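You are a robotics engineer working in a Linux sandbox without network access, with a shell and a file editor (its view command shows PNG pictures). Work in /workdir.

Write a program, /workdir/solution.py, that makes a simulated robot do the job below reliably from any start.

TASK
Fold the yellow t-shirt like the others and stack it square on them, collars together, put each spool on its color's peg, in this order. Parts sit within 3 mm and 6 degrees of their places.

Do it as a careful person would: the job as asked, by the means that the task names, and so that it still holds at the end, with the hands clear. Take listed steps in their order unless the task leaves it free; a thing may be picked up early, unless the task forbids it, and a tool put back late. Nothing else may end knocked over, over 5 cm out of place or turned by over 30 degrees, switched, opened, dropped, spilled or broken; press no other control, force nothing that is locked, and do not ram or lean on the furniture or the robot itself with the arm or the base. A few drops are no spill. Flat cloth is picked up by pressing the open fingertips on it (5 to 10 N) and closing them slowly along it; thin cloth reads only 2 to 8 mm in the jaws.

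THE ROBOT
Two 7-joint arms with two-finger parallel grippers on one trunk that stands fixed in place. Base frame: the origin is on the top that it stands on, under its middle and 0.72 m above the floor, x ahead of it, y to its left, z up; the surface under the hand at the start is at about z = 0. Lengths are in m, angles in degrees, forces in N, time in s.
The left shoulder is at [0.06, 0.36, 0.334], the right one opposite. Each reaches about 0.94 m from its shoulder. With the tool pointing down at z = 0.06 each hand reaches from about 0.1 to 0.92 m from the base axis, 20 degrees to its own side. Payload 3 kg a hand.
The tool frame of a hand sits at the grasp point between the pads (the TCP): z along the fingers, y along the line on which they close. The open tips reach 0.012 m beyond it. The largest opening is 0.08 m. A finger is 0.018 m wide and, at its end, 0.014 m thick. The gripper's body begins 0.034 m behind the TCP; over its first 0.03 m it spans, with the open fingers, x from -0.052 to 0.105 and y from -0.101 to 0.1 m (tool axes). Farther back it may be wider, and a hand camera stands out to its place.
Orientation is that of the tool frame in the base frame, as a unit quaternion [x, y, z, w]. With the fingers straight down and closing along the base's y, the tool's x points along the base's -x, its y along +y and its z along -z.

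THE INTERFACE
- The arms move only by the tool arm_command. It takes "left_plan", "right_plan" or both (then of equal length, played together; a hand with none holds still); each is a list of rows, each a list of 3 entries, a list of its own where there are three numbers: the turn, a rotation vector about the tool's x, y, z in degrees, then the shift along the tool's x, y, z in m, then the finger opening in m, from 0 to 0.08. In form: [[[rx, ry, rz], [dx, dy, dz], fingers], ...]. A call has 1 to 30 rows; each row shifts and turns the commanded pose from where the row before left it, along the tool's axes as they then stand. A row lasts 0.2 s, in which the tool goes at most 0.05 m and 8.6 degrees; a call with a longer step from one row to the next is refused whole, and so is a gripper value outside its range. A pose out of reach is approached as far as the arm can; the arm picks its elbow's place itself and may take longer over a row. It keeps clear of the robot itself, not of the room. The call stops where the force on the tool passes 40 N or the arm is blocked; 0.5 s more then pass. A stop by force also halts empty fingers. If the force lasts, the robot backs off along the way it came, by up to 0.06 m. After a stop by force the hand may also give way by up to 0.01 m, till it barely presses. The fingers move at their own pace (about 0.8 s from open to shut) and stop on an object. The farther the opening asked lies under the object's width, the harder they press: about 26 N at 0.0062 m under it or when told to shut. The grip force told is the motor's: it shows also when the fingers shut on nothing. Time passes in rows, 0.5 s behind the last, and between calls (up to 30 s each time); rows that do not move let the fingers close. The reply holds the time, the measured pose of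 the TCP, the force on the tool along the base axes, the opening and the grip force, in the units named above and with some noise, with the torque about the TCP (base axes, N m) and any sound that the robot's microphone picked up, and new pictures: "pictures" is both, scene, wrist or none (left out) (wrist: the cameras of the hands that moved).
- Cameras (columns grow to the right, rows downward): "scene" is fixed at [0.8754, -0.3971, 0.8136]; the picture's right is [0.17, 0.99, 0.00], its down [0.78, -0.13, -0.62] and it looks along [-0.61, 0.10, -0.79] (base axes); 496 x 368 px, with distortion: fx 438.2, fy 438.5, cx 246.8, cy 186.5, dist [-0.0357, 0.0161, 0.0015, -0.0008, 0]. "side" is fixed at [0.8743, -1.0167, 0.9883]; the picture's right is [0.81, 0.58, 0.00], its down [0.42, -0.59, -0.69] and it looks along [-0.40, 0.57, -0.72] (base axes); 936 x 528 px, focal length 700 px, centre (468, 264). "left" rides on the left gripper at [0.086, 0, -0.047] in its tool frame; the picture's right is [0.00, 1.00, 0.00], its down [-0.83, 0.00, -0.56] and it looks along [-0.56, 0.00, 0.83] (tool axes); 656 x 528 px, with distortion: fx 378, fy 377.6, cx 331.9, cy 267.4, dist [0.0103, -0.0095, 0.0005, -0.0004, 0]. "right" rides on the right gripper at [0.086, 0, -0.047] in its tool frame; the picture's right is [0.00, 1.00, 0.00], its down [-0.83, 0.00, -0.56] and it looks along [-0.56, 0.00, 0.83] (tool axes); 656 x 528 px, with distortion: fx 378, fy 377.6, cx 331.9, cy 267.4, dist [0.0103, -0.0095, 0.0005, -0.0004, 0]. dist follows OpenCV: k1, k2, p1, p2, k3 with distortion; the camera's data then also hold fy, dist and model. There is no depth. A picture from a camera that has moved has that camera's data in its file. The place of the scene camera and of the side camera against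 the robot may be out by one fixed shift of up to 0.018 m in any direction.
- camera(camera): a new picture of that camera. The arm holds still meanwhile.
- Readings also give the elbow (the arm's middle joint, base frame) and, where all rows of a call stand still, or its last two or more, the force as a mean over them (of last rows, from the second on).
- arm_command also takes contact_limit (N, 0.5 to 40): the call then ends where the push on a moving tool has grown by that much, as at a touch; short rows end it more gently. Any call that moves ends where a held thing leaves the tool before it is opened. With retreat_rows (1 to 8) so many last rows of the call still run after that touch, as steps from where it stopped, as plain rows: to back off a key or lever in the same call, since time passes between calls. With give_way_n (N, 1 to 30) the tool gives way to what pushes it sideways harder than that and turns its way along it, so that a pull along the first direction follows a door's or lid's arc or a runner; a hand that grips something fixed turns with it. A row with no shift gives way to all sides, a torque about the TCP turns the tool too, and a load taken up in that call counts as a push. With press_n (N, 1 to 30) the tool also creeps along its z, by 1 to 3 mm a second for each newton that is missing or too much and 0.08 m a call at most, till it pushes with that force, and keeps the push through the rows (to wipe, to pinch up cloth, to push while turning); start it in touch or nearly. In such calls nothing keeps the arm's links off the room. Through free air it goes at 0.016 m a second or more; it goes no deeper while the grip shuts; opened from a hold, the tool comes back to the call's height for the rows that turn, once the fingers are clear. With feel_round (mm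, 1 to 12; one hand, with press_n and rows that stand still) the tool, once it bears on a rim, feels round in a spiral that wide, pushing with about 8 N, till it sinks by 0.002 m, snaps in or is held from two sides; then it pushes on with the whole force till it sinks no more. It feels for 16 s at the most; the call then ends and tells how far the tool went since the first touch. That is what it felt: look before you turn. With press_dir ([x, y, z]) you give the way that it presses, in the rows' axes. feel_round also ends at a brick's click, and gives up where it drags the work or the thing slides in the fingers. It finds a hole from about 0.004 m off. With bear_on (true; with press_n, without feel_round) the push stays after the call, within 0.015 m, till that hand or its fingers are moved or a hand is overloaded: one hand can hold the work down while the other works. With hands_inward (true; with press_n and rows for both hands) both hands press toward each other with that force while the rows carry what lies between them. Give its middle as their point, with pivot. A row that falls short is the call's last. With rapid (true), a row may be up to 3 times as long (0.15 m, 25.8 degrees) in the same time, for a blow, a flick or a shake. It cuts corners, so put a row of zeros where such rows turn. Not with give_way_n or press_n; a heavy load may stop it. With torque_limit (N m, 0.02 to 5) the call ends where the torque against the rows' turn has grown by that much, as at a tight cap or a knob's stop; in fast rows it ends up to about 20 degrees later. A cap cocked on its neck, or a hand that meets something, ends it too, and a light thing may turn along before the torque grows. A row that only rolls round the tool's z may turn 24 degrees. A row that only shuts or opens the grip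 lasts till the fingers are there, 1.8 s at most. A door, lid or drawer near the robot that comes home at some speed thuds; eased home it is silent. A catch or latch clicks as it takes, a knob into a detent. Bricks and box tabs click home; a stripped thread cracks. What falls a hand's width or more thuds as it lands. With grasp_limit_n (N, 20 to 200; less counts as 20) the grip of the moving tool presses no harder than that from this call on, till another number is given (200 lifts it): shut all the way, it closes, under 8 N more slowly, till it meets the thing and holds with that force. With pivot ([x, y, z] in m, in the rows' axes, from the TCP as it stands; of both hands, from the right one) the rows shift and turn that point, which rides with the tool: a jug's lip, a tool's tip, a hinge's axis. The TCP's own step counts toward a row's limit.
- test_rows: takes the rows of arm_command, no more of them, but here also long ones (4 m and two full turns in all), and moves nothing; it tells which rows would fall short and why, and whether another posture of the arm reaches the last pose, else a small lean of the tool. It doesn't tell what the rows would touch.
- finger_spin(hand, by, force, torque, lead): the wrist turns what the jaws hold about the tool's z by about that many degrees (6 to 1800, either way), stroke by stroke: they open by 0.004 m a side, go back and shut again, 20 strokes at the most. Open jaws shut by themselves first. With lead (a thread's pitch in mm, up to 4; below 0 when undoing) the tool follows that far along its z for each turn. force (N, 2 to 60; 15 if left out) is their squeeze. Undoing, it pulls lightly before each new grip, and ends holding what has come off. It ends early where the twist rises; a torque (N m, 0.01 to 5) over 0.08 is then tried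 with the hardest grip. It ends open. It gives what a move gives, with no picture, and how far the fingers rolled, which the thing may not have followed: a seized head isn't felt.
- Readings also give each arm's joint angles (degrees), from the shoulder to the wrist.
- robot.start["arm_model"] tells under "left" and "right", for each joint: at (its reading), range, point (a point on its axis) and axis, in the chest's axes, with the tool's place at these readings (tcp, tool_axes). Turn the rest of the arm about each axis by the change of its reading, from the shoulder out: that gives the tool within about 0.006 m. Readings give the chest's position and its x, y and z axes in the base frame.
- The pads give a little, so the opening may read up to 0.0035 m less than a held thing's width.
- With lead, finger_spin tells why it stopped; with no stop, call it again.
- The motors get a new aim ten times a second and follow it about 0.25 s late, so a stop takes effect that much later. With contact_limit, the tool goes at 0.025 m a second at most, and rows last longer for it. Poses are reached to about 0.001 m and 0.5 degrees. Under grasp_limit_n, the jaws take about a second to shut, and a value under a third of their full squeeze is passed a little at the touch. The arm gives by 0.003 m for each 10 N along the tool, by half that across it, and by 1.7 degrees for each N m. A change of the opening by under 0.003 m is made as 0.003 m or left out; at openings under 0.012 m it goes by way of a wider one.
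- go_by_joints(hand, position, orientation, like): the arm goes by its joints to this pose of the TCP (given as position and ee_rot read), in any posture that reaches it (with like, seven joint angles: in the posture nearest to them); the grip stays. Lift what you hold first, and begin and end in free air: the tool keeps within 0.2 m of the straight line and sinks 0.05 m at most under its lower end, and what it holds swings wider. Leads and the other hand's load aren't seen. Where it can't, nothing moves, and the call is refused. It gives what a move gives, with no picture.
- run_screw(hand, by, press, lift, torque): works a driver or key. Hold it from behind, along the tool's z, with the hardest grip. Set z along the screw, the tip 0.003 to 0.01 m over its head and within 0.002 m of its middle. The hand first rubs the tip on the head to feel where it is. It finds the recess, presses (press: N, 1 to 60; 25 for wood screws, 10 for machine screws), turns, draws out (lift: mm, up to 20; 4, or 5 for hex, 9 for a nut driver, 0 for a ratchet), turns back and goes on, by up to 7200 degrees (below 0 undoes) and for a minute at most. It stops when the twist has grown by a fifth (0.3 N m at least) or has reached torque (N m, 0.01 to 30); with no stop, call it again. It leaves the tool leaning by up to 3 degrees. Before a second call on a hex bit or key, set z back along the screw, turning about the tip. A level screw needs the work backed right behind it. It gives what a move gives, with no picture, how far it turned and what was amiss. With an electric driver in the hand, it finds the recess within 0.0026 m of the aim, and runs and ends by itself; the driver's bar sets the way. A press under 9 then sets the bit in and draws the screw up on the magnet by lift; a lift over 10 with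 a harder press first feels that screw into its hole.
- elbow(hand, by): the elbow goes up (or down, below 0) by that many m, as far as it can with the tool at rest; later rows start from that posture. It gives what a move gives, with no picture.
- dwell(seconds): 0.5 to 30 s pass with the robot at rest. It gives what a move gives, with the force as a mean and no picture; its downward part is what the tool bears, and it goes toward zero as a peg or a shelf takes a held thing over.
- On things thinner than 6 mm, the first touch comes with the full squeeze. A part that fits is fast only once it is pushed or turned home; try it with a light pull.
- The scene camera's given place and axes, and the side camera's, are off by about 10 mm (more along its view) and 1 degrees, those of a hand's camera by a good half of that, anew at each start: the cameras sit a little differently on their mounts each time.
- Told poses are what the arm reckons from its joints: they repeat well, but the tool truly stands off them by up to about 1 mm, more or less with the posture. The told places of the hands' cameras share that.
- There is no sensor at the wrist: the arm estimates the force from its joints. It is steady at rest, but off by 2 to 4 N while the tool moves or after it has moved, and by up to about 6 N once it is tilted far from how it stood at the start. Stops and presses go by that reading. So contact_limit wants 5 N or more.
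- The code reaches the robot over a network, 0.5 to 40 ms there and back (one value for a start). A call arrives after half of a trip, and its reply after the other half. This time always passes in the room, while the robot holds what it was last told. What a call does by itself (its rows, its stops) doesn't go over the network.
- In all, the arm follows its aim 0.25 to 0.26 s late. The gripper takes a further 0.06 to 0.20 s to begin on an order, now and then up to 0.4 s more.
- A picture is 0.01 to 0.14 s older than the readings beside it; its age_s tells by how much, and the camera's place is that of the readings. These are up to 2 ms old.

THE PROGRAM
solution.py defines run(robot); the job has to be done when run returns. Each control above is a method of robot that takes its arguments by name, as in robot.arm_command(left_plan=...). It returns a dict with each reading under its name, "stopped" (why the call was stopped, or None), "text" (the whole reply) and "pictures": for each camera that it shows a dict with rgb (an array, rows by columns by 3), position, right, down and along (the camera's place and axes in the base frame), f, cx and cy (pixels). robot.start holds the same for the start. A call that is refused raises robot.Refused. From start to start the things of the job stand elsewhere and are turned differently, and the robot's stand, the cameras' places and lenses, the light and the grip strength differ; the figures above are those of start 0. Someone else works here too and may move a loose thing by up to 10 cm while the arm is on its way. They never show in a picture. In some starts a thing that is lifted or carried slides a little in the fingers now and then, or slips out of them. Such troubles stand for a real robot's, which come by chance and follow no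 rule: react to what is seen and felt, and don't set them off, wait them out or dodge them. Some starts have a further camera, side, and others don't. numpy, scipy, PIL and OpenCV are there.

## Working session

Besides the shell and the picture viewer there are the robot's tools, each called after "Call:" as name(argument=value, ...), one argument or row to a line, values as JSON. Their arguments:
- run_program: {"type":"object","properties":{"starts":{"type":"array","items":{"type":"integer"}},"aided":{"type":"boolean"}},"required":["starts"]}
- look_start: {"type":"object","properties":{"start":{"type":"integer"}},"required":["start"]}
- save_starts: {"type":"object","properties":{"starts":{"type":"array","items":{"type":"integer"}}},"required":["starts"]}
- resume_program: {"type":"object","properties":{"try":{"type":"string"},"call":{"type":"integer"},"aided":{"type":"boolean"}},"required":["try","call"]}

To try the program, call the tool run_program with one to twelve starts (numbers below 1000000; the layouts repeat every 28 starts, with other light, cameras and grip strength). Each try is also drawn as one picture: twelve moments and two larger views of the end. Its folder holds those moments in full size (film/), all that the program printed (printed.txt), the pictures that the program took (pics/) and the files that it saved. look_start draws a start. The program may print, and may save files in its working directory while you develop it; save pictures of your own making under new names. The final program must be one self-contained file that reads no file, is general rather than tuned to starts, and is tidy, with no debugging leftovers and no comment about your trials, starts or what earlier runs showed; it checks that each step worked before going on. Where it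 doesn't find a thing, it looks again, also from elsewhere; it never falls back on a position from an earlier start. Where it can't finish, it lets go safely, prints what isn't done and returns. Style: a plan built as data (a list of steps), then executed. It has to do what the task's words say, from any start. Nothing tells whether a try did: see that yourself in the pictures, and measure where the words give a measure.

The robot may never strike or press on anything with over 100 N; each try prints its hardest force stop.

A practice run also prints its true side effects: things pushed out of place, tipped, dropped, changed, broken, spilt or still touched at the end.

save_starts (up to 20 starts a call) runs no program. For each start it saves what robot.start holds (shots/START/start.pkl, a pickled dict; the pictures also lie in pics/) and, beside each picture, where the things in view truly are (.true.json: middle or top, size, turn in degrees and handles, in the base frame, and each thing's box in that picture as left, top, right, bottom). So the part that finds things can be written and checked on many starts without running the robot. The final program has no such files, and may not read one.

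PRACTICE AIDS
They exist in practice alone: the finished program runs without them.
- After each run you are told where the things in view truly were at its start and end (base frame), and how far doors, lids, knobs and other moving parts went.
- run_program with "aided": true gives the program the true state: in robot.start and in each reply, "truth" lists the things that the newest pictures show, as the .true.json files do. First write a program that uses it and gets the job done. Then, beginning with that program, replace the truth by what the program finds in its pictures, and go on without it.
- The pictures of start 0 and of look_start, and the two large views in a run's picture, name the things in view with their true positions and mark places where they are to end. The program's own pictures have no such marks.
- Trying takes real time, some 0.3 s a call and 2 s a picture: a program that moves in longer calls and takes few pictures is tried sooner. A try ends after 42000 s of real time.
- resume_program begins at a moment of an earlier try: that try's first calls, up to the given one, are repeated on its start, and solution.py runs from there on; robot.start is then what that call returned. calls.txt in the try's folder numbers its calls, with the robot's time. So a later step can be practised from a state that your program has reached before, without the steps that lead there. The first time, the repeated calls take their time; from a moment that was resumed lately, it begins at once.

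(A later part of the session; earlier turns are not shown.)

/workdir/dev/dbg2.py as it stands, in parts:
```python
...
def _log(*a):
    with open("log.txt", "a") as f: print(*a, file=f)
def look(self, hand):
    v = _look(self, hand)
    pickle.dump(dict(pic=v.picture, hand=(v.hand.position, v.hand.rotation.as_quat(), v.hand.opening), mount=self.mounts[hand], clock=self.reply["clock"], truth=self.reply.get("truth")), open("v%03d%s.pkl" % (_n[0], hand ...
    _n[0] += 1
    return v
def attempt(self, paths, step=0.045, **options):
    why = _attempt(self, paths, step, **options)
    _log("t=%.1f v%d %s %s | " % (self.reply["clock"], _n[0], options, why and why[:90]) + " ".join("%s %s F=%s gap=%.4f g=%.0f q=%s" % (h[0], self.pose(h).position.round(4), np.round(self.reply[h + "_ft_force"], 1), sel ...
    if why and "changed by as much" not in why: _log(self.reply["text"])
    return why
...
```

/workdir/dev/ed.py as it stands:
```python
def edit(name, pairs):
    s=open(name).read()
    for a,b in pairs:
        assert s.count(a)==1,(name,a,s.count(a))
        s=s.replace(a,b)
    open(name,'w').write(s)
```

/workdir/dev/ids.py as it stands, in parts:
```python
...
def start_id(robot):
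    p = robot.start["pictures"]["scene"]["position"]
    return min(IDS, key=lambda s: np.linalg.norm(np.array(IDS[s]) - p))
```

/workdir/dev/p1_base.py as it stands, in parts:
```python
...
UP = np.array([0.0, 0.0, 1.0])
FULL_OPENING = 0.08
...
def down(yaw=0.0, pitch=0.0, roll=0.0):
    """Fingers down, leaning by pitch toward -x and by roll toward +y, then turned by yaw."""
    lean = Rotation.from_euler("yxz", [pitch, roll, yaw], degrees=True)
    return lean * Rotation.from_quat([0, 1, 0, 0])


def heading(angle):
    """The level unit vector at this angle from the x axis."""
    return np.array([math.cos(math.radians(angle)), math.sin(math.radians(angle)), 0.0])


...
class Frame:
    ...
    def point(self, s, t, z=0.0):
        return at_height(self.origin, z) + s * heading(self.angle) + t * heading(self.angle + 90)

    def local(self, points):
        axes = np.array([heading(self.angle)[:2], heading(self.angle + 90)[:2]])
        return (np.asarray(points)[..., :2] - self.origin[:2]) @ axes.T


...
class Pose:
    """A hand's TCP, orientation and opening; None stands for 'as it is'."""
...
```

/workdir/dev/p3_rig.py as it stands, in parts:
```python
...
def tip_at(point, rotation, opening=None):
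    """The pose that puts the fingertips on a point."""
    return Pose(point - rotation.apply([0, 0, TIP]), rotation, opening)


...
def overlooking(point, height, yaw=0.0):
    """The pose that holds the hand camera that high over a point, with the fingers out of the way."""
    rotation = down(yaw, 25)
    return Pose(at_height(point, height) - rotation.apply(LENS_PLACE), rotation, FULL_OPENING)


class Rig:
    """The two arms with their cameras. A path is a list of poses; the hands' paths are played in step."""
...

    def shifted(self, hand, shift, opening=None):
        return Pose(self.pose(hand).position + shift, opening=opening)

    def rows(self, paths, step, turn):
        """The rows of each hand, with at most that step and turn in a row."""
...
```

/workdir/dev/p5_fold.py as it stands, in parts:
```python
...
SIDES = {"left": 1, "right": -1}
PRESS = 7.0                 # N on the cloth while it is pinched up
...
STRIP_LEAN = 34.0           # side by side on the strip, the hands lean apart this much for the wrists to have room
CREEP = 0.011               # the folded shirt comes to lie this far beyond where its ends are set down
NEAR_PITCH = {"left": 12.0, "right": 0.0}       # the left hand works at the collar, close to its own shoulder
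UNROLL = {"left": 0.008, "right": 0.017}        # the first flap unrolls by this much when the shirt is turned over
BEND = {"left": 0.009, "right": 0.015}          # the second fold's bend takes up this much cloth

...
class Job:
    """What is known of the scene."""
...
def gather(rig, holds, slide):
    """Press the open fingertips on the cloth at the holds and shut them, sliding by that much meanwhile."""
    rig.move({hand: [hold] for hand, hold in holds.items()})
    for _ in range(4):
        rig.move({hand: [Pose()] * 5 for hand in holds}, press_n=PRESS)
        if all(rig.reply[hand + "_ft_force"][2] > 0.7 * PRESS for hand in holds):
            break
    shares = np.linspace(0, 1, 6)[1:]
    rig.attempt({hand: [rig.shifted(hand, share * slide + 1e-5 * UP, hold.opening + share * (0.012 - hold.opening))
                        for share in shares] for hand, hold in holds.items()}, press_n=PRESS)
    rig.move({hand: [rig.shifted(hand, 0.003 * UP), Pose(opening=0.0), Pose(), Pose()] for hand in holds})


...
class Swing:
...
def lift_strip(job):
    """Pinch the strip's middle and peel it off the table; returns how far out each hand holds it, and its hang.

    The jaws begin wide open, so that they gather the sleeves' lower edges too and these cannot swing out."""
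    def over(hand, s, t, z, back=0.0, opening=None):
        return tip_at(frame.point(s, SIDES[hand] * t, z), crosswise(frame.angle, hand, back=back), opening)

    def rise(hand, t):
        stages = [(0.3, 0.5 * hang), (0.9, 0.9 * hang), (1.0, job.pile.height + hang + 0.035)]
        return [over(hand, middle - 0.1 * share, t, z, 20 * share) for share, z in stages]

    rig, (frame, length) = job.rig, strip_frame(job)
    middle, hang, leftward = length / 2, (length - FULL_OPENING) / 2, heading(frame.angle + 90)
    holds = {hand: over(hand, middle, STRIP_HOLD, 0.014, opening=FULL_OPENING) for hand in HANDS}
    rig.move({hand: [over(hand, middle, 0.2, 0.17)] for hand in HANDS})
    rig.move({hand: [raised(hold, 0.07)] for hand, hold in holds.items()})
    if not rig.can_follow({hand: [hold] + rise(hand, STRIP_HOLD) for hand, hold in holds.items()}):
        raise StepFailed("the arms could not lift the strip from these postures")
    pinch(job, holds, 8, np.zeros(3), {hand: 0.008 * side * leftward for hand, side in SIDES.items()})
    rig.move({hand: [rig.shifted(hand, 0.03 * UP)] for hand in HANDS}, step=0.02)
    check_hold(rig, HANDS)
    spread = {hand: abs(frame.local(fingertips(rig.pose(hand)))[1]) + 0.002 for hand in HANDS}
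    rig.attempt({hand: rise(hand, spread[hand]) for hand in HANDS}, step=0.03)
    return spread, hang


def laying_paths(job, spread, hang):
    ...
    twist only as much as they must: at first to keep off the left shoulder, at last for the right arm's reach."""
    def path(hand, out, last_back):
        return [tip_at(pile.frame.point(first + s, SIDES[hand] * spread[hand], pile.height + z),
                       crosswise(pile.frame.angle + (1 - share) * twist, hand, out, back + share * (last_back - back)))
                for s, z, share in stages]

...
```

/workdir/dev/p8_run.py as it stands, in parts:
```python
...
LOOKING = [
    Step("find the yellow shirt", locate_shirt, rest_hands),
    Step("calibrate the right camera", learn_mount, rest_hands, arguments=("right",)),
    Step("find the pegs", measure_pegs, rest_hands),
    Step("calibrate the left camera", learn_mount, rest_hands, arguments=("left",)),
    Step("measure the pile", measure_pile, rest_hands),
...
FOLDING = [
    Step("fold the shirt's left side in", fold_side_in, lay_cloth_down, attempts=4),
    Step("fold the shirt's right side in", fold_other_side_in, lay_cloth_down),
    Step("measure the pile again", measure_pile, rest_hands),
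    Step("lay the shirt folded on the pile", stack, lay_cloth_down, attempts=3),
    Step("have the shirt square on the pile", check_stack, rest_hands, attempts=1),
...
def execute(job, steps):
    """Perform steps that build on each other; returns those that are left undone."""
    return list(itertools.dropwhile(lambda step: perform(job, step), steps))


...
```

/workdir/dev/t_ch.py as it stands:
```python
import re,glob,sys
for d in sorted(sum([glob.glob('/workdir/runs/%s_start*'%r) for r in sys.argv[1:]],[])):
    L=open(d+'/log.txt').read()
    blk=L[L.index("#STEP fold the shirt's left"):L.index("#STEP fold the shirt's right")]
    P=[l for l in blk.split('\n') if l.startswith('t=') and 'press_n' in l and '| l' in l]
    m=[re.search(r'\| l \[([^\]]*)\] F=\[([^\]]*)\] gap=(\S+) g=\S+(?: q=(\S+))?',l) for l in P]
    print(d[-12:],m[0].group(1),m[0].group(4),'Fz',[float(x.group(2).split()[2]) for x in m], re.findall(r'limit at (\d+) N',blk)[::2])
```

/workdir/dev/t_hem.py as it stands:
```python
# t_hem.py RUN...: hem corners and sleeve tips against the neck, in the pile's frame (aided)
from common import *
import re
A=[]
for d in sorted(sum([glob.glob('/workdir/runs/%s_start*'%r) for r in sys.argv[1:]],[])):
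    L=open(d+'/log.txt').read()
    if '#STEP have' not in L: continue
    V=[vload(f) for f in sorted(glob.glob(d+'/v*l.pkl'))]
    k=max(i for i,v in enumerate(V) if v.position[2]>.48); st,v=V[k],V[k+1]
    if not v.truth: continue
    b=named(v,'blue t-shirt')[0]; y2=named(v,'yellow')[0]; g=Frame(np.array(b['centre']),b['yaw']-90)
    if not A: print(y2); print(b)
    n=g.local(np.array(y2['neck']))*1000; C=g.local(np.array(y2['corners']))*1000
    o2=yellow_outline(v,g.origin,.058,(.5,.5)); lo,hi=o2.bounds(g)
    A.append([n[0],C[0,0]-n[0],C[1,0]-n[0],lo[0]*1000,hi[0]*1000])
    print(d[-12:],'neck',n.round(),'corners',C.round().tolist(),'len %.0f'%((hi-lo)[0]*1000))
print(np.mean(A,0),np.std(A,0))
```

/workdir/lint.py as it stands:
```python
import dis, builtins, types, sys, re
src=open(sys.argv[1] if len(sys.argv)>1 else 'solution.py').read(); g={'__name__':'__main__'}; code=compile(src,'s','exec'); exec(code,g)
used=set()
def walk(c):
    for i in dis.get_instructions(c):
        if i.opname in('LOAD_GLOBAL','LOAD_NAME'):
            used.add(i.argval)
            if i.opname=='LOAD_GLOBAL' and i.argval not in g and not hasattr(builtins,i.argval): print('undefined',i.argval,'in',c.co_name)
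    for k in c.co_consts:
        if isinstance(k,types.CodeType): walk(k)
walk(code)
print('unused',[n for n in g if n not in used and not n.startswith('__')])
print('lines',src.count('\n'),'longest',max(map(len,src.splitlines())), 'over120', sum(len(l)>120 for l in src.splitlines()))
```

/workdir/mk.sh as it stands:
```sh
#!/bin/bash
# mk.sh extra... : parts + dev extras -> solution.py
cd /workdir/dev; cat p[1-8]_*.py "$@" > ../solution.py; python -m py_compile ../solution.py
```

```bash
cd /workdir/dev; sed -i "s/y2\['corners'\]/y2['own_corners']/; s/if not A: print(y2); print(b)/pass/; s/'len %.0f'%((hi-lo)\[0\]\*1000))/'len %.0f'%((hi-lo)[0]*1000),'top',y2['top_z'],'strip top',named(st,'yellow')[0]['top_z'])/" t_hem.py; python t_hem.py 033 035; cat t_y.py | head -30; grep -n "def heights" -A22 common.py
```

```text
033_start113 neck [-93.   6.] corners [[-101.0, -43.0], [-105.0, 29.0], [-30.0, -52.0], [-18.0, 48.0]] len 222 top 0.082 strip top 0.026
033_start114 neck [-91.  -4.] corners [[-98.0, -36.0], [-104.0, 40.0], [-33.0, -44.0], [-16.0, 41.0]] len 218 top 0.086 strip top 0.027
033_start115 neck [-98. -27.] corners [[-97.0, -44.0], [-119.0, 28.0], [-37.0, -51.0], [-37.0, 56.0]] len 224 top 0.083 strip top 0.026
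033_start116 neck [-84. -16.] corners [[-87.0, -74.0], [-110.0, 19.0], [-26.0, -45.0], [-42.0, -10.0]] len 227 top 0.075 strip top 0.025
033_start120 neck [-95.  11.] corners [[-102.0, -27.0], [-98.0, 36.0], [-43.0, -33.0], [-31.0, 39.0]] len 222 top 0.076 strip top 0.023
033_start121 neck [-106.   31.] corners [[-101.0, -52.0], [-113.0, 38.0], [-48.0, -28.0], [-61.0, -11.0]] len 227 top 0.085 strip top 0.037
033_start122 neck [-103.  -15.] corners [[-106.0, -43.0], [-122.0, 27.0], [-32.0, -57.0], [-26.0, 51.0]] len 223 top 0.075 strip top 0.028
033_start123 neck [-105.   -8.] corners [[-102.0, -26.0], [-109.0, 15.0], [-39.0, -46.0], [-29.0, 52.0]] len 226 top 0.073 strip top 0.024
033_start125 neck [-90.   5.] corners [[-95.0, -36.0], [-107.0, 25.0], [-31.0, -42.0], [-10.0, 58.0]] len 219 top 0.085 strip top 0.023
033_start130 neck [-93.   7.] corners [[-106.0, -30.0], [-111.0, 39.0], [-35.0, -41.0], [-19.0, 54.0]] len 217 top 0.082 strip top 0.024
033_start131 neck [-104.   -2.] corners [[-108.0, -49.0], [-110.0, 60.0], [-31.0, -63.0], [-42.0, 34.0]] len 224 top 0.08 strip top 0.026
033_start137 neck [-93. -10.] corners [[-105.0, -40.0], [-97.0, 29.0], [-32.0, -49.0], [-14.0, 28.0]] len 224 top 0.08 strip top 0.028
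035_start140 neck [-104.    6.] corners [[-105.0, -35.0], [-102.0, 57.0], [-50.0, -38.0], [-39.0, 50.0]] len 225 top 0.08 strip top 0.025
035_start144 neck [-74. -23.] corners [[-74.0, -65.0], [-85.0, 7.0], [-6.0, -57.0], [-1.0, 40.0]] len 228 top 0.079 strip top 0.027
035_start145 neck [-99.  -6.] corners [[-105.0, -37.0], [-111.0, 28.0], [-23.0, -65.0], [-17.0, 57.0]] len 220 top 0.08 strip top 0.032
035_start146 neck [-107.  -28.] corners [[-117.0, -48.0], [-114.0, 36.0], [-67.0, -37.0], [-38.0, 43.0]] len 222 top 0.079 strip top 0.024
035_start147 neck [-110.    2.] corners [[-88.0, -35.0], [-111.0, 55.0], [-47.0, -50.0], [-64.0, 45.0]] len 226 top 0.082 strip top 0.024
035_start149 neck [-86. -14.] corners [[-103.0, -41.0], [-115.0, 26.0], [-33.0, -45.0], [-34.0, 31.0]] len 230 top 0.072 strip top 0.026
035_start152 neck [-90. -23.] corners [[-97.0, -52.0], [-106.0, 37.0], [-27.0, -59.0], [-19.0, 51.0]] len 225 top 0.084 strip top 0.029
035_start154 neck [-89. -12.] corners [[-98.0, -45.0], [-110.0, 21.0], [-25.0, -57.0], [-13.0, 61.0]] len 218 top 0.084 strip top 0.027
035_start155 neck [-92.  -0.] corners [[-73.0, -31.0], [-109.0, 78.0], [-40.0, -24.0], [-32.0, 44.0]] len 217 top 0.08 strip top 0.022
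035_start157 neck [-96.  18.] corners [[-105.0, -41.0], [-104.0, 46.0], [-37.0, -37.0], [-35.0, 51.0]] len 221 top 0.081 strip top 0.025
035_start162 neck [-85. -15.] corners [[-100.0, -43.0], [-105.0, 27.0], [-22.0, -37.0], [-9.0, 63.0]] len 219 top 0.075 strip top 0.033
035_start166 neck [-84. -18.] corners [[-100.0, -34.0], [-108.0, 25.0], [-26.0, -55.0], [-24.0, 39.0]] len 222 top 0.083 strip top 0.024
[ -94.59946942   -4.36686911  -13.0993871  -112.73684444  109.96404013] [8.76305781 9.34810292 8.19728895 7.05047154 6.96620568]
# t_y.py RUN_DIR... : for each triple of views: top view, side view, height map, profile
from common import *
rows=[]
for d in sys.argv[1:]:
    V=[vload(f) for f in sorted(glob.glob(f'/workdir/runs/{d}/v*l.pkl'))]
    for i in range(0,len(V),3):
        T=V[i:i+3]; b=named(T[0],'blue t-shirt')[0]; c=np.array(b['centre'])
        h=heights(T,c,(0.3,0.26),np.arange(0.036,0.092,0.002)); P=Plan(T[0],c,(0.3,0.26),0.06)
        m=cv2.erode(is_yellow(P.hsv).astype(np.uint8),disc(5))>0
        print(d,i,'pct',np.percentile(h[m],[5,25,50,75,95,99]).round(3))
        side=T[1].rgb; u,v=T[1].project(at_height(c,.05)).astype(int); side=cv2.resize(side[max(v-180,0):v+180,max(u-156,0):u+156],(260,300))
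        rows.append(np.vstack([P.rgb,paint(h,.04,.085)*m[...,None],side]))
cv2.imwrite('../pics/a.png',np.hstack(rows)[...,::-1])
16:def heights(V,centre,size,zs,cell=0.001):
17-    sc=[]
18-    for z in zs:
19-        P=[Plan(v,centre,size,z,cell) for v in V]; W=[weave(p)*p.seen for p in P]
20-        n=0;t=0
21-        for i,j in itertools.combinations(range(len(V)),2):
22-            B=lambda x: cv2.GaussianBlur(x.astype(np.float32),(0,0),5)
23-            t=t+B(W[i]*W[j])/np.sqrt(B(W[i]**2)*B(W[j]**2)+1e-9)
24-        sc.append(t)
25-    return np.array(zs)[np.argmax(sc,0)]
26-def paint(h,lo,hi): return cv2.applyColorMap(np.clip((h-lo)/(hi-lo)*255,0,255).astype(np.uint8),cv2.COLORMAP_TURBO)[...,::-1]
```

```bash
cd /workdir/dev; mkdir -p old/r035; cp p[1-8]_*.py old/r035/; python - <<'EOF'
from ed import edit
edit('p5_fold.py', [
('''UNROLL = {"left": 0.008, "right": 0.017} ''','''UNROLL = {"left": 0.002, "right": 0.017} '''),
('''BEND = {"left": 0.009, "right": 0.015} ''','''BEND = {"left": 0.005, "right": 0.014} '''),
('''CREEP = 0.011               # the folded''','''HEM_INSET = 0.012           # the hem is to end this far short of the collar's tips, hidden under the shoulders
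CREEP = 0.015               # the folded'''),
('''        if all(rig.reply[hand + "_ft_force"][2] > 0.7 * PRESS for hand in holds):
''','''        if all(rig.bearing_force(hand) > 0.7 * PRESS for hand in holds):
'''),
('''    middle, hang, leftward = length / 2, (length - FULL_OPENING) / 2, heading(frame.angle + 90)
''','''    middle, leftward = (length + HEM_INSET) / 2, heading(frame.angle + 90)
    hang = middle - FULL_OPENING / 2
'''),
('''    def path(hand, out, last_back):
        return [tip_at(pile.frame.point(first + s, SIDES[hand] * spread[hand], pile.height + z),
''','''    def path(hand, out, last_back):
        dip = 0.025 * abs(math.sin(math.radians(last_back)))        # of the lower finger, once they are open
        return [tip_at(pile.frame.point(first + s, SIDES[hand] * spread[hand], pile.height + z + share * dip),
'''),
])
edit('p3_rig.py', [
('''    def shifted(self, hand, shift, opening=None):''','''    def bearing_force(self, hand):
        """How hard the hand bears down: the greater of the last reading and the mean over the last still rows."""
        return max(self.reply[key][2] for key in (hand + "_ft_force", hand + "_mean force") if key in self.reply)

    def shifted(self, hand, shift, opening=None):'''),
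])
EOF
grep -n "mean force" t_ch.py e*.py dbg*.py | head; cd ..; ./mk.sh; python lint.py; grep -n "mean" runs/035_start144/log.txt | head -4
```

```text
unused ['run']
lines 1384 longest 120 over120 0
41:left_mean force: [-1.34, 1.41, 11.54]
50:right_mean force: [-1.22, -2.11, 7.48]
263:left_mean force: [-0.84, -0.63, -2.14]
272:right_mean force: [1.78, -1.87, 2.71]
```

```bash
cd /workdir/dev; cat ids.py | head -20; cat > e21.py <<'EOF'

def run(robot):
    job = Job(Rig(robot)); rig = job.rig; sid = start_id(robot)
    undone = execute(job, LOOKING[:2] + LOOKING[3:] + FOLDING)
    for step in undone: print("Not done:", step.name)
    _log("#KEYS", [k for k in rig.reply if "mean" in k])
    if len(undone) > 1: return
    _log("#STEP nudge")
    pile = job.pile
    def neck():
        rig.attempt({"left": [overlooking(pile.frame.origin, 0.45)]}); rig.look("left")
        y = [t for t in rig.reply.get("truth") or robot.camera(camera="left")["truth"] if "yellow" in t["name"]][0]
        return pile.frame.local(np.array(y["neck"]))
    n = neck()
    shift = -n[1] * 1.2 if abs(n[1]) > 0.012 else -0.015 * np.sign(n[1])
    light = sid % 2 == 0
    rot = down(pile.frame.angle, 25)
    at = lambda t, z: tip_at(pile.frame.point(-0.035, t, pile.height + z), rot, 0.06)
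    t0 = n[1] * 0.5
    rig.attempt({"left": [at(t0, 0.1), at(t0, 0.045)]})
    rig.attempt({"left": [at(t0, 0.02)]}, step=0.015)
    if light:
        rig.attempt({"left": [at(t0 + shift, 0.02), Pose(), Pose()]}, step=0.005)
    else:
        rig.attempt({"left": [Pose()] * 6}, press_n=4)
        rig.attempt({"left": [rig.shifted("left", shift * heading(pile.frame.angle + 90)), Pose(), Pose()]}, step=0.005, press_n=4)
    rig.attempt({"left": [rig.shifted("left", 0.06 * UP)]}, step=0.02)
    m = neck()
    print("light" if light else "press", "neck", n.round(3), "shift %.3f" % shift, "then", m.round(3))
EOF
cd ..; ./mk.sh dbg2.py ids.py e21.py; grep -n "truth" dev/e1[0-9].py | head -5
```

```text
IDS = {0: [0.8754, -0.3971, 0.8136], 1: [1.2608, -0.1727, 0.9162], 2: [0.1766, -0.7699, 0.8107], 3: [0.9098, 0.1975, 0.5828], 4: [-0.1072, -0.7034, 0.6886], 5: [0.954, -0.5144, 0.6561], 6: [0.8395, -0.5632, 0.7182], 7: [1.0747, -0.5999, 0.9582], 8: [0.8104, -0.684, 0.687], 9: [0.8312, -0.6467, 0.7023], 10: [0.2524, -0.9256, 0.6238], 11: [0.6897, -0.6378, 0.8031], 12: [1.0555, -0.6178, 1.0279], 13: [-0.084, -0.6499, 0.8184], 14: [0.7542, -0.5781, 0.743], 15: [0.0676, -0.8642, 0.6389], 16: [0.3832, -0.9518, 0.8393], 17: [0.9836, -0.5067, 0.604], 18: [1.1012, -0.4706, 1.0684], 19: [0.7389, -1.1026, 0.9277], 20: [0.8604, -0.6408, 0.6847], 21: [1.0546, -0.3006, 0.6598], 22: [0.2824, 0.4397, 0.6527], 23: [0.8307, 0.1729, 0.5786], 24: [-0.0625, -0.8072, 0.5665], 25: [0.4055, 0.3877, 0.5868], 26: [0.2081, -1.153, 0.8645], 27: [0.9394, 0.076, 0.5936], 28: [0.947, -0.4392, 0.7646], 29: [0.9221, -0.7283, 1.0857], 30: [0.164, -0.8271, 0.7525], 31: [0.705, -0.6531, 0.7813]}
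def start_id(robot):
    p = robot.start["pictures"]["scene"]["position"]
    return min(IDS, key=lambda s: np.linalg.norm(np.array(IDS[s]) - p))
dev/e14.py:9:    y = [t for t in rig.reply.get("truth") or rig.robot.camera(camera="left")["truth"] if "yellow" in t["name"]][0]
dev/e17.py:4:    yc = [t for t in robot.start["truth"] if "yellow" in t["name"]][0]["centre"][1]
dev/e18.py:5:    yc = [t for t in robot.start["truth"] if "yellow" in t["name"]][0]["centre"][1]
```

```bash
cd /workdir; sed -i 's/rig.reply.get("truth") or robot.camera/robot.camera/' dev/e21.py; ./mk.sh dbg2.py ids.py e21.py
```

```text
(no output)
```

Call:
run_program(
  starts=[172,200,228,169,171,174,177,180,185,188,189,192],
  aided=true,
)

```text
start 172: the program ran to its end; ended at 191 s after 129 calls; force stops 0; side effects: none; picture: runs/036_start172/film.png
truly, at the start (base frame, m): yellow t-shirt middle [0.356, -0.055, 0.002], its own corners (two of the hem, then the upper outer ends) [[0.587, 0.112, 0.002], [0.588, -0.221, 0.002], [0.241, -0.307, 0.003], [0.241, 0.197, 0.003]], the middle of its top edge [0.153, -0.055, 0.002], 100% lying open; red darning spool middle [0.297, -0.572, 0.022], turned -10.0 degrees; green darning spool middle [0.414, -0.278, 0.022], turned -115.0 degrees; white darning spool middle [0.458, -0.509, 0.022], turned -118.0 degrees; blue darning spool middle [0.414, -0.39, 0.022], turned -59.0 degrees; orange darning spool middle [0.388, -0.496, 0.022], turned -176.0 degrees; purple darning spool middle [0.583, -0.278, 0.022], turned -47.0 degrees; spool peg board middle [0.28, -0.44, 0.029], turned 90.0 degrees
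truly, at the end (base frame, m): yellow t-shirt middle [0.413, 0.354, 0.053], its own corners (two of the hem, then the upper outer ends) [[0.363, 0.239, 0.047], [0.301, 0.316, 0.048], [0.372, 0.336, 0.049], [0.364, 0.386, 0.054]], the middle of its top edge [0.322, 0.299, 0.046], 28% lying open; red darning spool middle [0.297, -0.572, 0.022], turned -10.0 degrees; green darning spool middle [0.414, -0.278, 0.022], turned -115.0 degrees; white darning spool middle [0.458, -0.509, 0.022], turned -118.0 degrees; blue darning spool middle [0.414, -0.39, 0.022], turned -59.0 degrees; orange darning spool middle [0.388, -0.496, 0.022], turned -176.0 degrees; purple darning spool middle [0.583, -0.278, 0.022], turned -47.0 degrees; folded blue t-shirt middle [0.406, 0.348, 0.031], turned 120.0 degrees; spool peg board middle [0.28, -0.44, 0.029], turned 90.0 degrees; folded green t-shirt middle [0.403, 0.36, 0.01], turned 118.0 degrees
light neck [-0.095 -0.023] shift 0.027 then [-0.099  0.002]

start 200: the program ran to its end; ended at 192 s after 129 calls; force stops 0; side effects: none; picture: runs/036_start200/film.png
truly, at the start (base frame, m): yellow t-shirt middle [0.356, -0.055, 0.002], its own corners (two of the hem, then the upper outer ends) [[0.587, 0.112, 0.002], [0.588, -0.221, 0.002], [0.241, -0.307, 0.003], [0.241, 0.197, 0.003]], the middle of its top edge [0.153, -0.055, 0.002], 100% lying open; red darning spool middle [0.297, -0.572, 0.022], turned -10.0 degrees; green darning spool middle [0.414, -0.278, 0.022], turned -115.0 degrees; white darning spool middle [0.458, -0.509, 0.022], turned -118.0 degrees; blue darning spool middle [0.414, -0.39, 0.022], turned -59.0 degrees; orange darning spool middle [0.388, -0.496, 0.022], turned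 -176.0 degrees; purple darning spool middle [0.583, -0.278, 0.022], turned -47.0 degrees; spool peg board middle [0.28, -0.44, 0.029], turned 90.0 degrees; folded blue t-shirt middle [0.406, 0.348, 0.031], turned 121.0 degrees
truly, at the end (base frame, m): yellow t-shirt middle [0.417, 0.356, 0.053], its own corners (two of the hem, then the upper outer ends) [[0.344, 0.258, 0.054], [0.308, 0.307, 0.055], [0.398, 0.3, 0.051], [0.364, 0.37, 0.055]], the middle of its top edge [0.337, 0.303, 0.054], 29% lying open; red darning spool middle [0.297, -0.572, 0.022], turned -10.0 degrees; green darning spool middle [0.414, -0.278, 0.022], turned -115.0 degrees; white darning spool middle [0.458, -0.509, 0.022], turned -118.0 degrees; blue darning spool middle [0.414, -0.39, 0.022], turned -59.0 degrees; orange darning spool middle [0.388, -0.496, 0.022], turned -176.0 degrees; purple darning spool middle [0.583, -0.278, 0.022], turned -47.0 degrees; folded blue t-shirt middle [0.406, 0.348, 0.031], turned 120.0 degrees; spool peg board middle [0.28, -0.44, 0.029], turned 90.0 degrees; folded green t-shirt middle [0.403, 0.36, 0.01], turned 118.0 degrees
light neck [-0.085 -0.009] shift 0.015 then [-0.083 -0.001]

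start 228: the program ran to its end; ended at 191 s after 129 calls; force stops 1, the hardest at 48 N; side effects: none; picture: runs/036_start228/film.png
truly, at the start (base frame, m): yellow t-shirt middle [0.356, -0.055, 0.002], its own corners (two of the hem, then the upper outer ends) [[0.587, 0.112, 0.002], [0.588, -0.221, 0.002], [0.241, -0.307, 0.003], [0.241, 0.197, 0.003]], the middle of its top edge [0.153, -0.055, 0.002], 100% lying open; red darning spool middle [0.297, -0.572, 0.022], turned -10.0 degrees; green darning spool middle [0.414, -0.278, 0.022], turned -115.0 degrees; white darning spool middle [0.458, -0.509, 0.022], turned -118.0 degrees; blue darning spool middle [0.414, -0.39, 0.022], turned -59.0 degrees; orange darning spool middle [0.388, -0.496, 0.022], turned -176.0 degrees; purple darning spool middle [0.583, -0.278, 0.022], turned -47.0 degrees; spool peg board middle [0.28, -0.44, 0.029], turned 90.0 degrees
truly, at the end (base frame, m): yellow t-shirt middle [0.416, 0.351, 0.054], its own corners (two of the hem, then the upper outer ends) [[0.362, 0.248, 0.049], [0.301, 0.313, 0.053], [0.413, 0.288, 0.051], [0.361, 0.367, 0.055]], the middle of its top edge [0.327, 0.292, 0.047], 27% lying open; red darning spool middle [0.297, -0.572, 0.022], turned -10.0 degrees; green darning spool middle [0.414, -0.278, 0.022], turned -115.0 degrees; white darning spool middle [0.458, -0.509, 0.022], turned -118.0 degrees; blue darning spool middle [0.414, -0.39, 0.022], turned -59.0 degrees; orange darning spool middle [0.388, -0.496, 0.022], turned -176.0 degrees; purple darning spool middle [0.583, -0.278, 0.022], turned -47.0 degrees; folded blue t-shirt middle [0.406, 0.348, 0.031], turned 121.0 degrees; spool peg board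 middle [0.28, -0.44, 0.029], turned 90.0 degrees; folded green t-shirt middle [0.403, 0.36, 0.01], turned 118.0 degrees
light neck [-0.097 -0.019] shift 0.023 then [-0.097 -0.008]

start 169: the program ran to its end; ended at 233 s after 145 calls; force stops 0; side effects: none; picture: runs/036_start169/film.png
truly, at the start (base frame, m): yellow t-shirt middle [0.356, -0.055, 0.002], its own corners (two of the hem, then the upper outer ends) [[0.587, 0.112, 0.002], [0.588, -0.221, 0.002], [0.241, -0.307, 0.003], [0.241, 0.197, 0.003]], the middle of its top edge [0.153, -0.055, 0.002], 100% lying open; red darning spool middle [0.383, -0.364, 0.022], turned 115.0 degrees; green darning spool middle [0.455, -0.48, 0.022], turned -65.0 degrees; white darning spool middle [0.54, -0.314, 0.022], turned -90.0 degrees; blue darning spool middle [0.477, -0.255, 0.022], turned 69.0 degrees; orange darning spool middle [0.529, -0.548, 0.022], turned -21.0 degrees; purple darning spool middle [0.566, -0.41, 0.022], turned -144.0 degrees; spool peg board middle [0.28, -0.44, 0.029], turned 90.0 degrees
truly, at the end (base frame, m): yellow t-shirt middle [0.449, 0.324, 0.056], its own corners (two of the hem, then the upper outer ends) [[0.35, 0.3, 0.053], [0.348, 0.365, 0.063], [0.409, 0.26, 0.055], [0.421, 0.369, 0.057]], the middle of its top edge [0.347, 0.346, 0.049], 25% lying open; red darning spool middle [0.383, -0.364, 0.022], turned 115.0 degrees; green darning spool middle [0.455, -0.48, 0.022], turned -65.0 degrees; white darning spool middle [0.54, -0.314, 0.022], turned -90.0 degrees; blue darning spool middle [0.477, -0.255, 0.022], turned 69.0 degrees; orange darning spool middle [0.529, -0.548, 0.022], turned -21.0 degrees; purple darning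 spool middle [0.566, -0.41, 0.022], turned -144.0 degrees; folded blue t-shirt middle [0.453, 0.335, 0.031], turned 88.0 degrees; spool peg board middle [0.28, -0.44, 0.029], turned 90.0 degrees; folded green t-shirt middle [0.454, 0.346, 0.01], turned 85.0 degrees
lay the shirt folded on the pile, attempt 1: stopped in row 1 (left hand): the held thing left the tool; the commanded pose is now the measured one
press neck [-0.109  0.022] shift -0.026 then [-0.107  0.009]

start 171: the program ran to its end; ended at 193 s after 128 calls; force stops 0; side effects: none; picture: runs/036_start171/film.png
truly, at the start (base frame, m): yellow t-shirt middle [0.356, -0.055, 0.002], its own corners (two of the hem, then the upper outer ends) [[0.587, 0.112, 0.002], [0.588, -0.221, 0.002], [0.241, -0.307, 0.003], [0.241, 0.197, 0.003]], the middle of its top edge [0.153, -0.055, 0.002], 100% lying open; red darning spool middle [0.47, -0.419, 0.022], turned 114.0 degrees; green darning spool middle [0.554, -0.365, 0.022], turned 23.0 degrees; white darning spool middle [0.39, -0.553, 0.022], turned -169.0 degrees; blue darning spool middle [0.414, -0.479, 0.022], turned -99.0 degrees; orange darning spool middle [0.431, -0.349, 0.022], turned -119.0 degrees; purple darning spool middle [0.58, -0.475, 0.022], turned 50.0 degrees; spool peg board middle [0.28, -0.44, 0.029], turned 90.0 degrees
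truly, at the end (base frame, m): yellow t-shirt middle [0.358, 0.33, 0.054], its own corners (two of the hem, then the upper outer ends) [[0.286, 0.265, 0.047], [0.244, 0.322, 0.046], [0.338, 0.273, 0.053], [0.305, 0.355, 0.055]], the middle of its top edge [0.253, 0.299, 0.044], 27% lying open; red darning spool middle [0.47, -0.419, 0.022], turned 114.0 degrees; green darning spool middle [0.554, -0.365, 0.022], turned 23.0 degrees; white darning spool middle [0.39, -0.553, 0.022], turned -169.0 degrees; blue darning spool middle [0.414, -0.479, 0.022], turned -99.0 degrees; orange darning spool middle [0.431, -0.349, 0.022], turned -119.0 degrees; purple darning spool middle [0.58, -0.475, 0.022], turned 50.0 degrees; folded blue t-shirt middle [0.359, 0.331, 0.031], turned 109.0 degrees; spool peg board middle [0.28, -0.44, 0.029], turned 90.0 degrees; folded green t-shirt middle [0.357, 0.337, 0.01], turned 107.0 degrees
press neck [-0.114  0.013] shift -0.016 then [-0.112  0.006]

start 174: the program ran to its end; ended at 188 s after 126 calls; force stops 0; side effects: none; picture: runs/036_start174/film.png
truly, at the start (base frame, m): yellow t-shirt middle [0.356, -0.055, 0.002], its own corners (two of the hem, then the upper outer ends) [[0.587, 0.112, 0.002], [0.588, -0.221, 0.002], [0.241, -0.307, 0.003], [0.241, 0.197, 0.003]], the middle of its top edge [0.153, -0.055, 0.002], 100% lying open; red darning spool middle [0.575, -0.46, 0.022], turned -130.0 degrees; green darning spool middle [0.458, -0.45, 0.022], turned -130.0 degrees; white darning spool middle [0.422, -0.385, 0.022], turned 105.0 degrees; blue darning spool middle [0.539, -0.327, 0.022], turned -28.0 degrees; orange darning spool middle [0.371, -0.312, 0.022], turned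 102.0 degrees; purple darning spool middle [0.428, -0.515, 0.022], turned -59.0 degrees; spool peg board middle [0.28, -0.44, 0.029], turned 90.0 degrees
truly, at the end (base frame, m): yellow t-shirt middle [0.47, 0.33, 0.054], its own corners (two of the hem, then the upper outer ends) [[0.354, 0.278, 0.052], [0.362, 0.418, 0.041], [0.441, 0.261, 0.052], [0.431, 0.375, 0.052]], the middle of its top edge [0.364, 0.339, 0.049], 27% lying open; red darning spool middle [0.575, -0.46, 0.022], turned -130.0 degrees; green darning spool middle [0.458, -0.45, 0.022], turned -130.0 degrees; white darning spool middle [0.422, -0.385, 0.022], turned 105.0 degrees; blue darning spool middle [0.539, -0.327, 0.022], turned -28.0 degrees; orange darning spool middle [0.371, -0.312, 0.022], turned 102.0 degrees; purple darning spool middle [0.428, -0.515, 0.022], turned -59.0 degrees; folded blue t-shirt middle [0.459, 0.333, 0.031], turned 88.0 degrees; spool peg board middle [0.28, -0.44, 0.029], turned 90.0 degrees; folded green t-shirt middle [0.461, 0.344, 0.01], turned 86.0 degrees
light neck [-0.096  0.01 ] shift -0.015 then [-0.096  0.003]

start 177: the program ran to its end; ended at 192 s after 128 calls; force stops 0; side effects: none; picture: runs/036_start177/film.png
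truly, at the start (base frame, m): yellow t-shirt middle [0.356, -0.055, 0.002], its own corners (two of the hem, then the upper outer ends) [[0.587, 0.112, 0.002], [0.588, -0.221, 0.002], [0.241, -0.307, 0.003], [0.241, 0.197, 0.003]], the middle of its top edge [0.153, -0.055, 0.002], 100% lying open; red darning spool middle [0.532, -0.457, 0.022], turned 122.0 degrees; green darning spool middle [0.439, -0.272, 0.022], turned 99.0 degrees; white darning spool middle [0.406, -0.59, 0.022], turned 104.0 degrees; blue darning spool middle [0.431, -0.38, 0.022], turned 109.0 degrees; orange darning spool middle [0.428, -0.437, 0.022], turned 84.0 degrees; purple darning spool middle [0.552, -0.337, 0.022], turned -178.0 degrees; spool peg board middle [0.28, -0.44, 0.029], turned 90.0 degrees
truly, at the end (base frame, m): yellow t-shirt middle [0.372, 0.339, 0.053], its own corners (two of the hem, then the upper outer ends) [[0.277, 0.271, 0.054], [0.252, 0.331, 0.051], [0.351, 0.283, 0.05], [0.331, 0.383, 0.055]], the middle of its top edge [0.272, 0.321, 0.053], 27% lying open; red darning spool middle [0.532, -0.457, 0.022], turned 122.0 degrees; green darning spool middle [0.439, -0.272, 0.022], turned 99.0 degrees; white darning spool middle [0.406, -0.59, 0.022], turned 104.0 degrees; blue darning spool middle [0.431, -0.38, 0.022], turned 109.0 degrees; orange darning spool middle [0.428, -0.437, 0.022], turned 84.0 degrees; purple darning spool middle [0.552, -0.337, 0.022], turned -178.0 degrees; folded blue t-shirt middle [0.364, 0.338, 0.031], turned 103.0 degrees; spool peg board middle [0.28, -0.44, 0.029], turned 90.0 degrees; folded green t-shirt middle [0.362, 0.34, 0.01], turned 100.0 degrees
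light neck [-0.095  0.016] shift -0.019 then [-0.094  0.006]

start 180: the program ran to its end; ended at 186 s after 126 calls; force stops 0; side effects: none; picture: runs/036_start180/film.png
truly, at the start (base frame, m): yellow t-shirt middle [0.356, -0.055, 0.002], its own corners (two of the hem, then the upper outer ends) [[0.587, 0.112, 0.002], [0.587, -0.221, 0.002], [0.241, -0.307, 0.003], [0.241, 0.197, 0.003]], the middle of its top edge [0.153, -0.055, 0.002], 100% lying open; red darning spool middle [0.557, -0.48, 0.022], turned 179.0 degrees; green darning spool middle [0.458, -0.442, 0.022], turned -170.0 degrees; white darning spool middle [0.479, -0.522, 0.022], turned -15.0 degrees; blue darning spool middle [0.48, -0.267, 0.022], turned -65.0 degrees; orange darning spool middle [0.419, -0.347, 0.022], turned 89.0 degrees; purple darning spool middle [0.558, -0.359, 0.022], turned 70.0 degrees; spool peg board middle [0.28, -0.44, 0.029], turned 90.0 degrees; folded blue t-shirt middle [0.455, 0.329, 0.031], turned 100.0 degrees
truly, at the end (base frame, m): yellow t-shirt middle [0.46, 0.331, 0.054], its own corners (two of the hem, then the upper outer ends) [[0.369, 0.273, 0.052], [0.343, 0.347, 0.044], [0.41, 0.311, 0.047], [0.425, 0.375, 0.055]], the middle of its top edge [0.357, 0.315, 0.046], 26% lying open; red darning spool middle [0.557, -0.48, 0.022], turned 179.0 degrees; green darning spool middle [0.458, -0.442, 0.022], turned -170.0 degrees; white darning spool middle [0.479, -0.522, 0.022], turned -15.0 degrees; blue darning spool middle [0.48, -0.267, 0.022], turned -65.0 degrees; orange darning spool middle [0.419, -0.347, 0.022], turned 89.0 degrees; purple darning spool middle [0.558, -0.359, 0.022], turned 70.0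 degrees; folded blue t-shirt middle [0.455, 0.329, 0.031], turned 100.0 degrees; spool peg board middle [0.28, -0.44, 0.029], turned 90.0 degrees; folded green t-shirt middle [0.452, 0.331, 0.01], turned 97.0 degrees
press neck [-0.102  0.01 ] shift -0.015 then [-0.1    0.004]

start 185: the program ran to its end; ended at 191 s after 128 calls; force stops 0; side effects: none; picture: runs/036_start185/film.png
truly, at the start (base frame, m): yellow t-shirt middle [0.356, -0.055, 0.002], its own corners (two of the hem, then the upper outer ends) [[0.587, 0.112, 0.002], [0.588, -0.221, 0.002], [0.241, -0.307, 0.003], [0.241, 0.197, 0.003]], the middle of its top edge [0.153, -0.055, 0.002], 100% lying open; red darning spool middle [0.392, -0.458, 0.022], turned 2.0 degrees; green darning spool middle [0.481, -0.455, 0.022], turned -79.0 degrees; white darning spool middle [0.386, -0.561, 0.022], turned 172.0 degrees; blue darning spool middle [0.499, -0.315, 0.022], turned 135.0 degrees; orange darning spool middle [0.549, -0.424, 0.022], turned 45.0 degrees; purple darning spool middle [0.4, -0.345, 0.022], turned -14.0 degrees; spool peg board middle [0.28, -0.44, 0.029], turned 90.0 degrees
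truly, at the end (base frame, m): yellow t-shirt middle [0.364, 0.35, 0.053], its own corners (two of the hem, then the upper outer ends) [[0.249, 0.357, 0.049], [0.286, 0.442, 0.056], [0.31, 0.344, 0.049], [0.33, 0.398, 0.054]], the middle of its top edge [0.269, 0.396, 0.047], 28% lying open; red darning spool middle [0.392, -0.458, 0.022], turned 2.0 degrees; green darning spool middle [0.481, -0.455, 0.022], turned -79.0 degrees; white darning spool middle [0.386, -0.561, 0.022], turned 172.0 degrees; blue darning spool middle [0.499, -0.315, 0.022], turned 135.0 degrees; orange darning spool middle [0.549, -0.424, 0.022], turned 45.0 degrees; purple darning spool middle [0.4, -0.345, 0.022], turned -14.0 degrees; folded blue t-shirt middle [0.364, 0.352, 0.031], turned 62.0 degrees; spool peg board middle [0.28, -0.44, 0.029], turned 90.0 degrees; folded green t-shirt middle [0.37, 0.353, 0.01], turned 60.0 degrees
press neck [-0.106 -0.014] shift 0.017 then [-0.105 -0.003]

start 188: the program ran to its end; ended at 189 s after 126 calls; force stops 0; side effects: none; picture: runs/036_start188/film.png
truly, at the start (base frame, m): yellow t-shirt middle [0.356, -0.055, 0.002], its own corners (two of the hem, then the upper outer ends) [[0.587, 0.112, 0.002], [0.588, -0.221, 0.002], [0.241, -0.307, 0.003], [0.241, 0.197, 0.003]], the middle of its top edge [0.153, -0.055, 0.002], 100% lying open; red darning spool middle [0.497, -0.516, 0.022], turned 97.0 degrees; green darning spool middle [0.399, -0.413, 0.022], turned 151.0 degrees; white darning spool middle [0.353, -0.587, 0.022], turned 138.0 degrees; blue darning spool middle [0.43, -0.282, 0.022], turned 91.0 degrees; orange darning spool middle [0.513, -0.406, 0.022], turned 125.0 degrees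; purple darning spool middle [0.505, -0.249, 0.022], turned 173.0 degrees; spool peg board middle [0.28, -0.44, 0.029], turned 90.0 degrees; folded blue t-shirt middle [0.384, 0.323, 0.031], turned 103.0 degrees
truly, at the end (base frame, m): yellow t-shirt middle [0.387, 0.321, 0.054], its own corners (two of the hem, then the upper outer ends) [[0.304, 0.25, 0.05], [0.272, 0.327, 0.05], [0.351, 0.274, 0.054], [0.337, 0.336, 0.054]], the middle of its top edge [0.287, 0.294, 0.05], 27% lying open; red darning spool middle [0.497, -0.516, 0.022], turned 97.0 degrees; green darning spool middle [0.399, -0.413, 0.022], turned 151.0 degrees; white darning spool middle [0.353, -0.587, 0.022], turned 138.0 degrees; blue darning spool middle [0.43, -0.282, 0.022], turned 91.0 degrees; orange darning spool middle [0.513, -0.406, 0.022], turned 125.0 degrees; purple darning spool middle [0.505, -0.249, 0.022], turned 173.0 degrees; folded blue t-shirt middle [0.384, 0.323, 0.031], turned 103.0 degrees; spool peg board middle [0.28, -0.44, 0.029], turned 90.0 degrees; folded green t-shirt middle [0.382, 0.325, 0.01], turned 101.0 degrees
press neck [-0.102  0.005] shift -0.015 then [-0.101 -0.003]

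start 189: the program ran to its end; ended at 190 s after 133 calls; force stops 0; side effects: none; picture: runs/036_start189/film.png
truly, at the start (base frame, m): yellow t-shirt middle [0.356, -0.155, 0.002], its own corners (two of the hem, then the upper outer ends) [[0.587, 0.012, 0.002], [0.588, -0.321, 0.002], [0.241, -0.407, 0.003], [0.241, 0.097, 0.003]], the middle of its top edge [0.153, -0.155, 0.002], 100% lying open; red darning spool middle [0.491, -0.538, 0.022], turned 16.0 degrees; green darning spool middle [0.571, -0.479, 0.022], turned 65.0 degrees; white darning spool middle [0.365, -0.387, 0.022], turned 168.0 degrees; blue darning spool middle [0.538, -0.406, 0.022], turned -150.0 degrees; orange darning spool middle [0.398, -0.457, 0.022], turned 125.0 degrees; purple darning spool middle [0.557, -0.571, 0.022], turned 60.0 degrees; spool peg board middle [0.28, -0.54, 0.029], turned 90.0 degrees
truly, at the end (base frame, m): yellow t-shirt middle [0.338, 0.246, 0.055], its own corners (two of the hem, then the upper outer ends) [[0.256, 0.166, 0.052], [0.247, 0.215, 0.054], [0.314, 0.192, 0.052], [0.279, 0.273, 0.056]], the middle of its top edge [0.237, 0.211, 0.057], 27% lying open; red darning spool middle [0.491, -0.538, 0.022], turned 16.0 degrees; green darning spool middle [0.571, -0.479, 0.022], turned 65.0 degrees; white darning spool middle [0.365, -0.387, 0.022], turned 168.0 degrees; blue darning spool middle [0.538, -0.406, 0.022], turned -150.0 degrees; orange darning spool middle [0.398, -0.457, 0.022], turned 125.0 degrees; purple darning spool middle [0.557, -0.571, 0.022], turned 60.0 degrees; folded blue t-shirt middle [0.334, 0.243, 0.031], turned 113.0 degrees; spool peg board middle [0.28, -0.54, 0.029],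 turned 90.0 degrees; folded green t-shirt middle [0.332, 0.251, 0.01], turned 111.0 degrees
press neck [-0.103 -0.001] shift 0.015 then [-0.103  0.011]

start 192: the program ran to its end; ended at 190 s after 127 calls; force stops 0; side effects: none; picture: runs/036_start192/film.png
truly, at the start (base frame, m): yellow t-shirt middle [0.356, -0.055, 0.002], its own corners (two of the hem, then the upper outer ends) [[0.587, 0.112, 0.002], [0.588, -0.221, 0.002], [0.241, -0.307, 0.003], [0.241, 0.197, 0.003]], the middle of its top edge [0.153, -0.055, 0.002], 100% lying open; red darning spool middle [0.515, -0.274, 0.022], turned 69.0 degrees; green darning spool middle [0.489, -0.389, 0.022], turned -97.0 degrees; white darning spool middle [0.374, -0.401, 0.022], turned 85.0 degrees; blue darning spool middle [0.414, -0.272, 0.022], turned 166.0 degrees; orange darning spool middle [0.444, -0.532, 0.022], turned -178.0 degrees; purple darning spool middle [0.564, -0.366, 0.022], turned -145.0 degrees; spool peg board middle [0.28, -0.44, 0.029], turned 90.0 degrees
truly, at the end (base frame, m): yellow t-shirt middle [0.446, 0.343, 0.053], its own corners (two of the hem, then the upper outer ends) [[0.348, 0.321, 0.053], [0.339, 0.4, 0.046], [0.403, 0.311, 0.05], [0.414, 0.393, 0.055]], the middle of its top edge [0.341, 0.362, 0.047], 26% lying open; red darning spool middle [0.515, -0.274, 0.022], turned 69.0 degrees; green darning spool middle [0.489, -0.389, 0.022], turned -97.0 degrees; white darning spool middle [0.374, -0.401, 0.022], turned 85.0 degrees; blue darning spool middle [0.414, -0.272, 0.022], turned 166.0 degrees; orange darning spool middle [0.444, -0.532, 0.022], turned -178.0 degrees; purple darning spool middle [0.564, -0.366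, 0.022], turned -145.0 degrees; folded blue t-shirt middle [0.444, 0.345, 0.031], turned 78.0 degrees; spool peg board middle [0.28, -0.44, 0.029], turned 90.0 degrees; folded green t-shirt middle [0.448, 0.356, 0.01], turned 76.0 degrees
press neck [-0.105 -0.009] shift 0.015 then [-0.105 -0.003]
```

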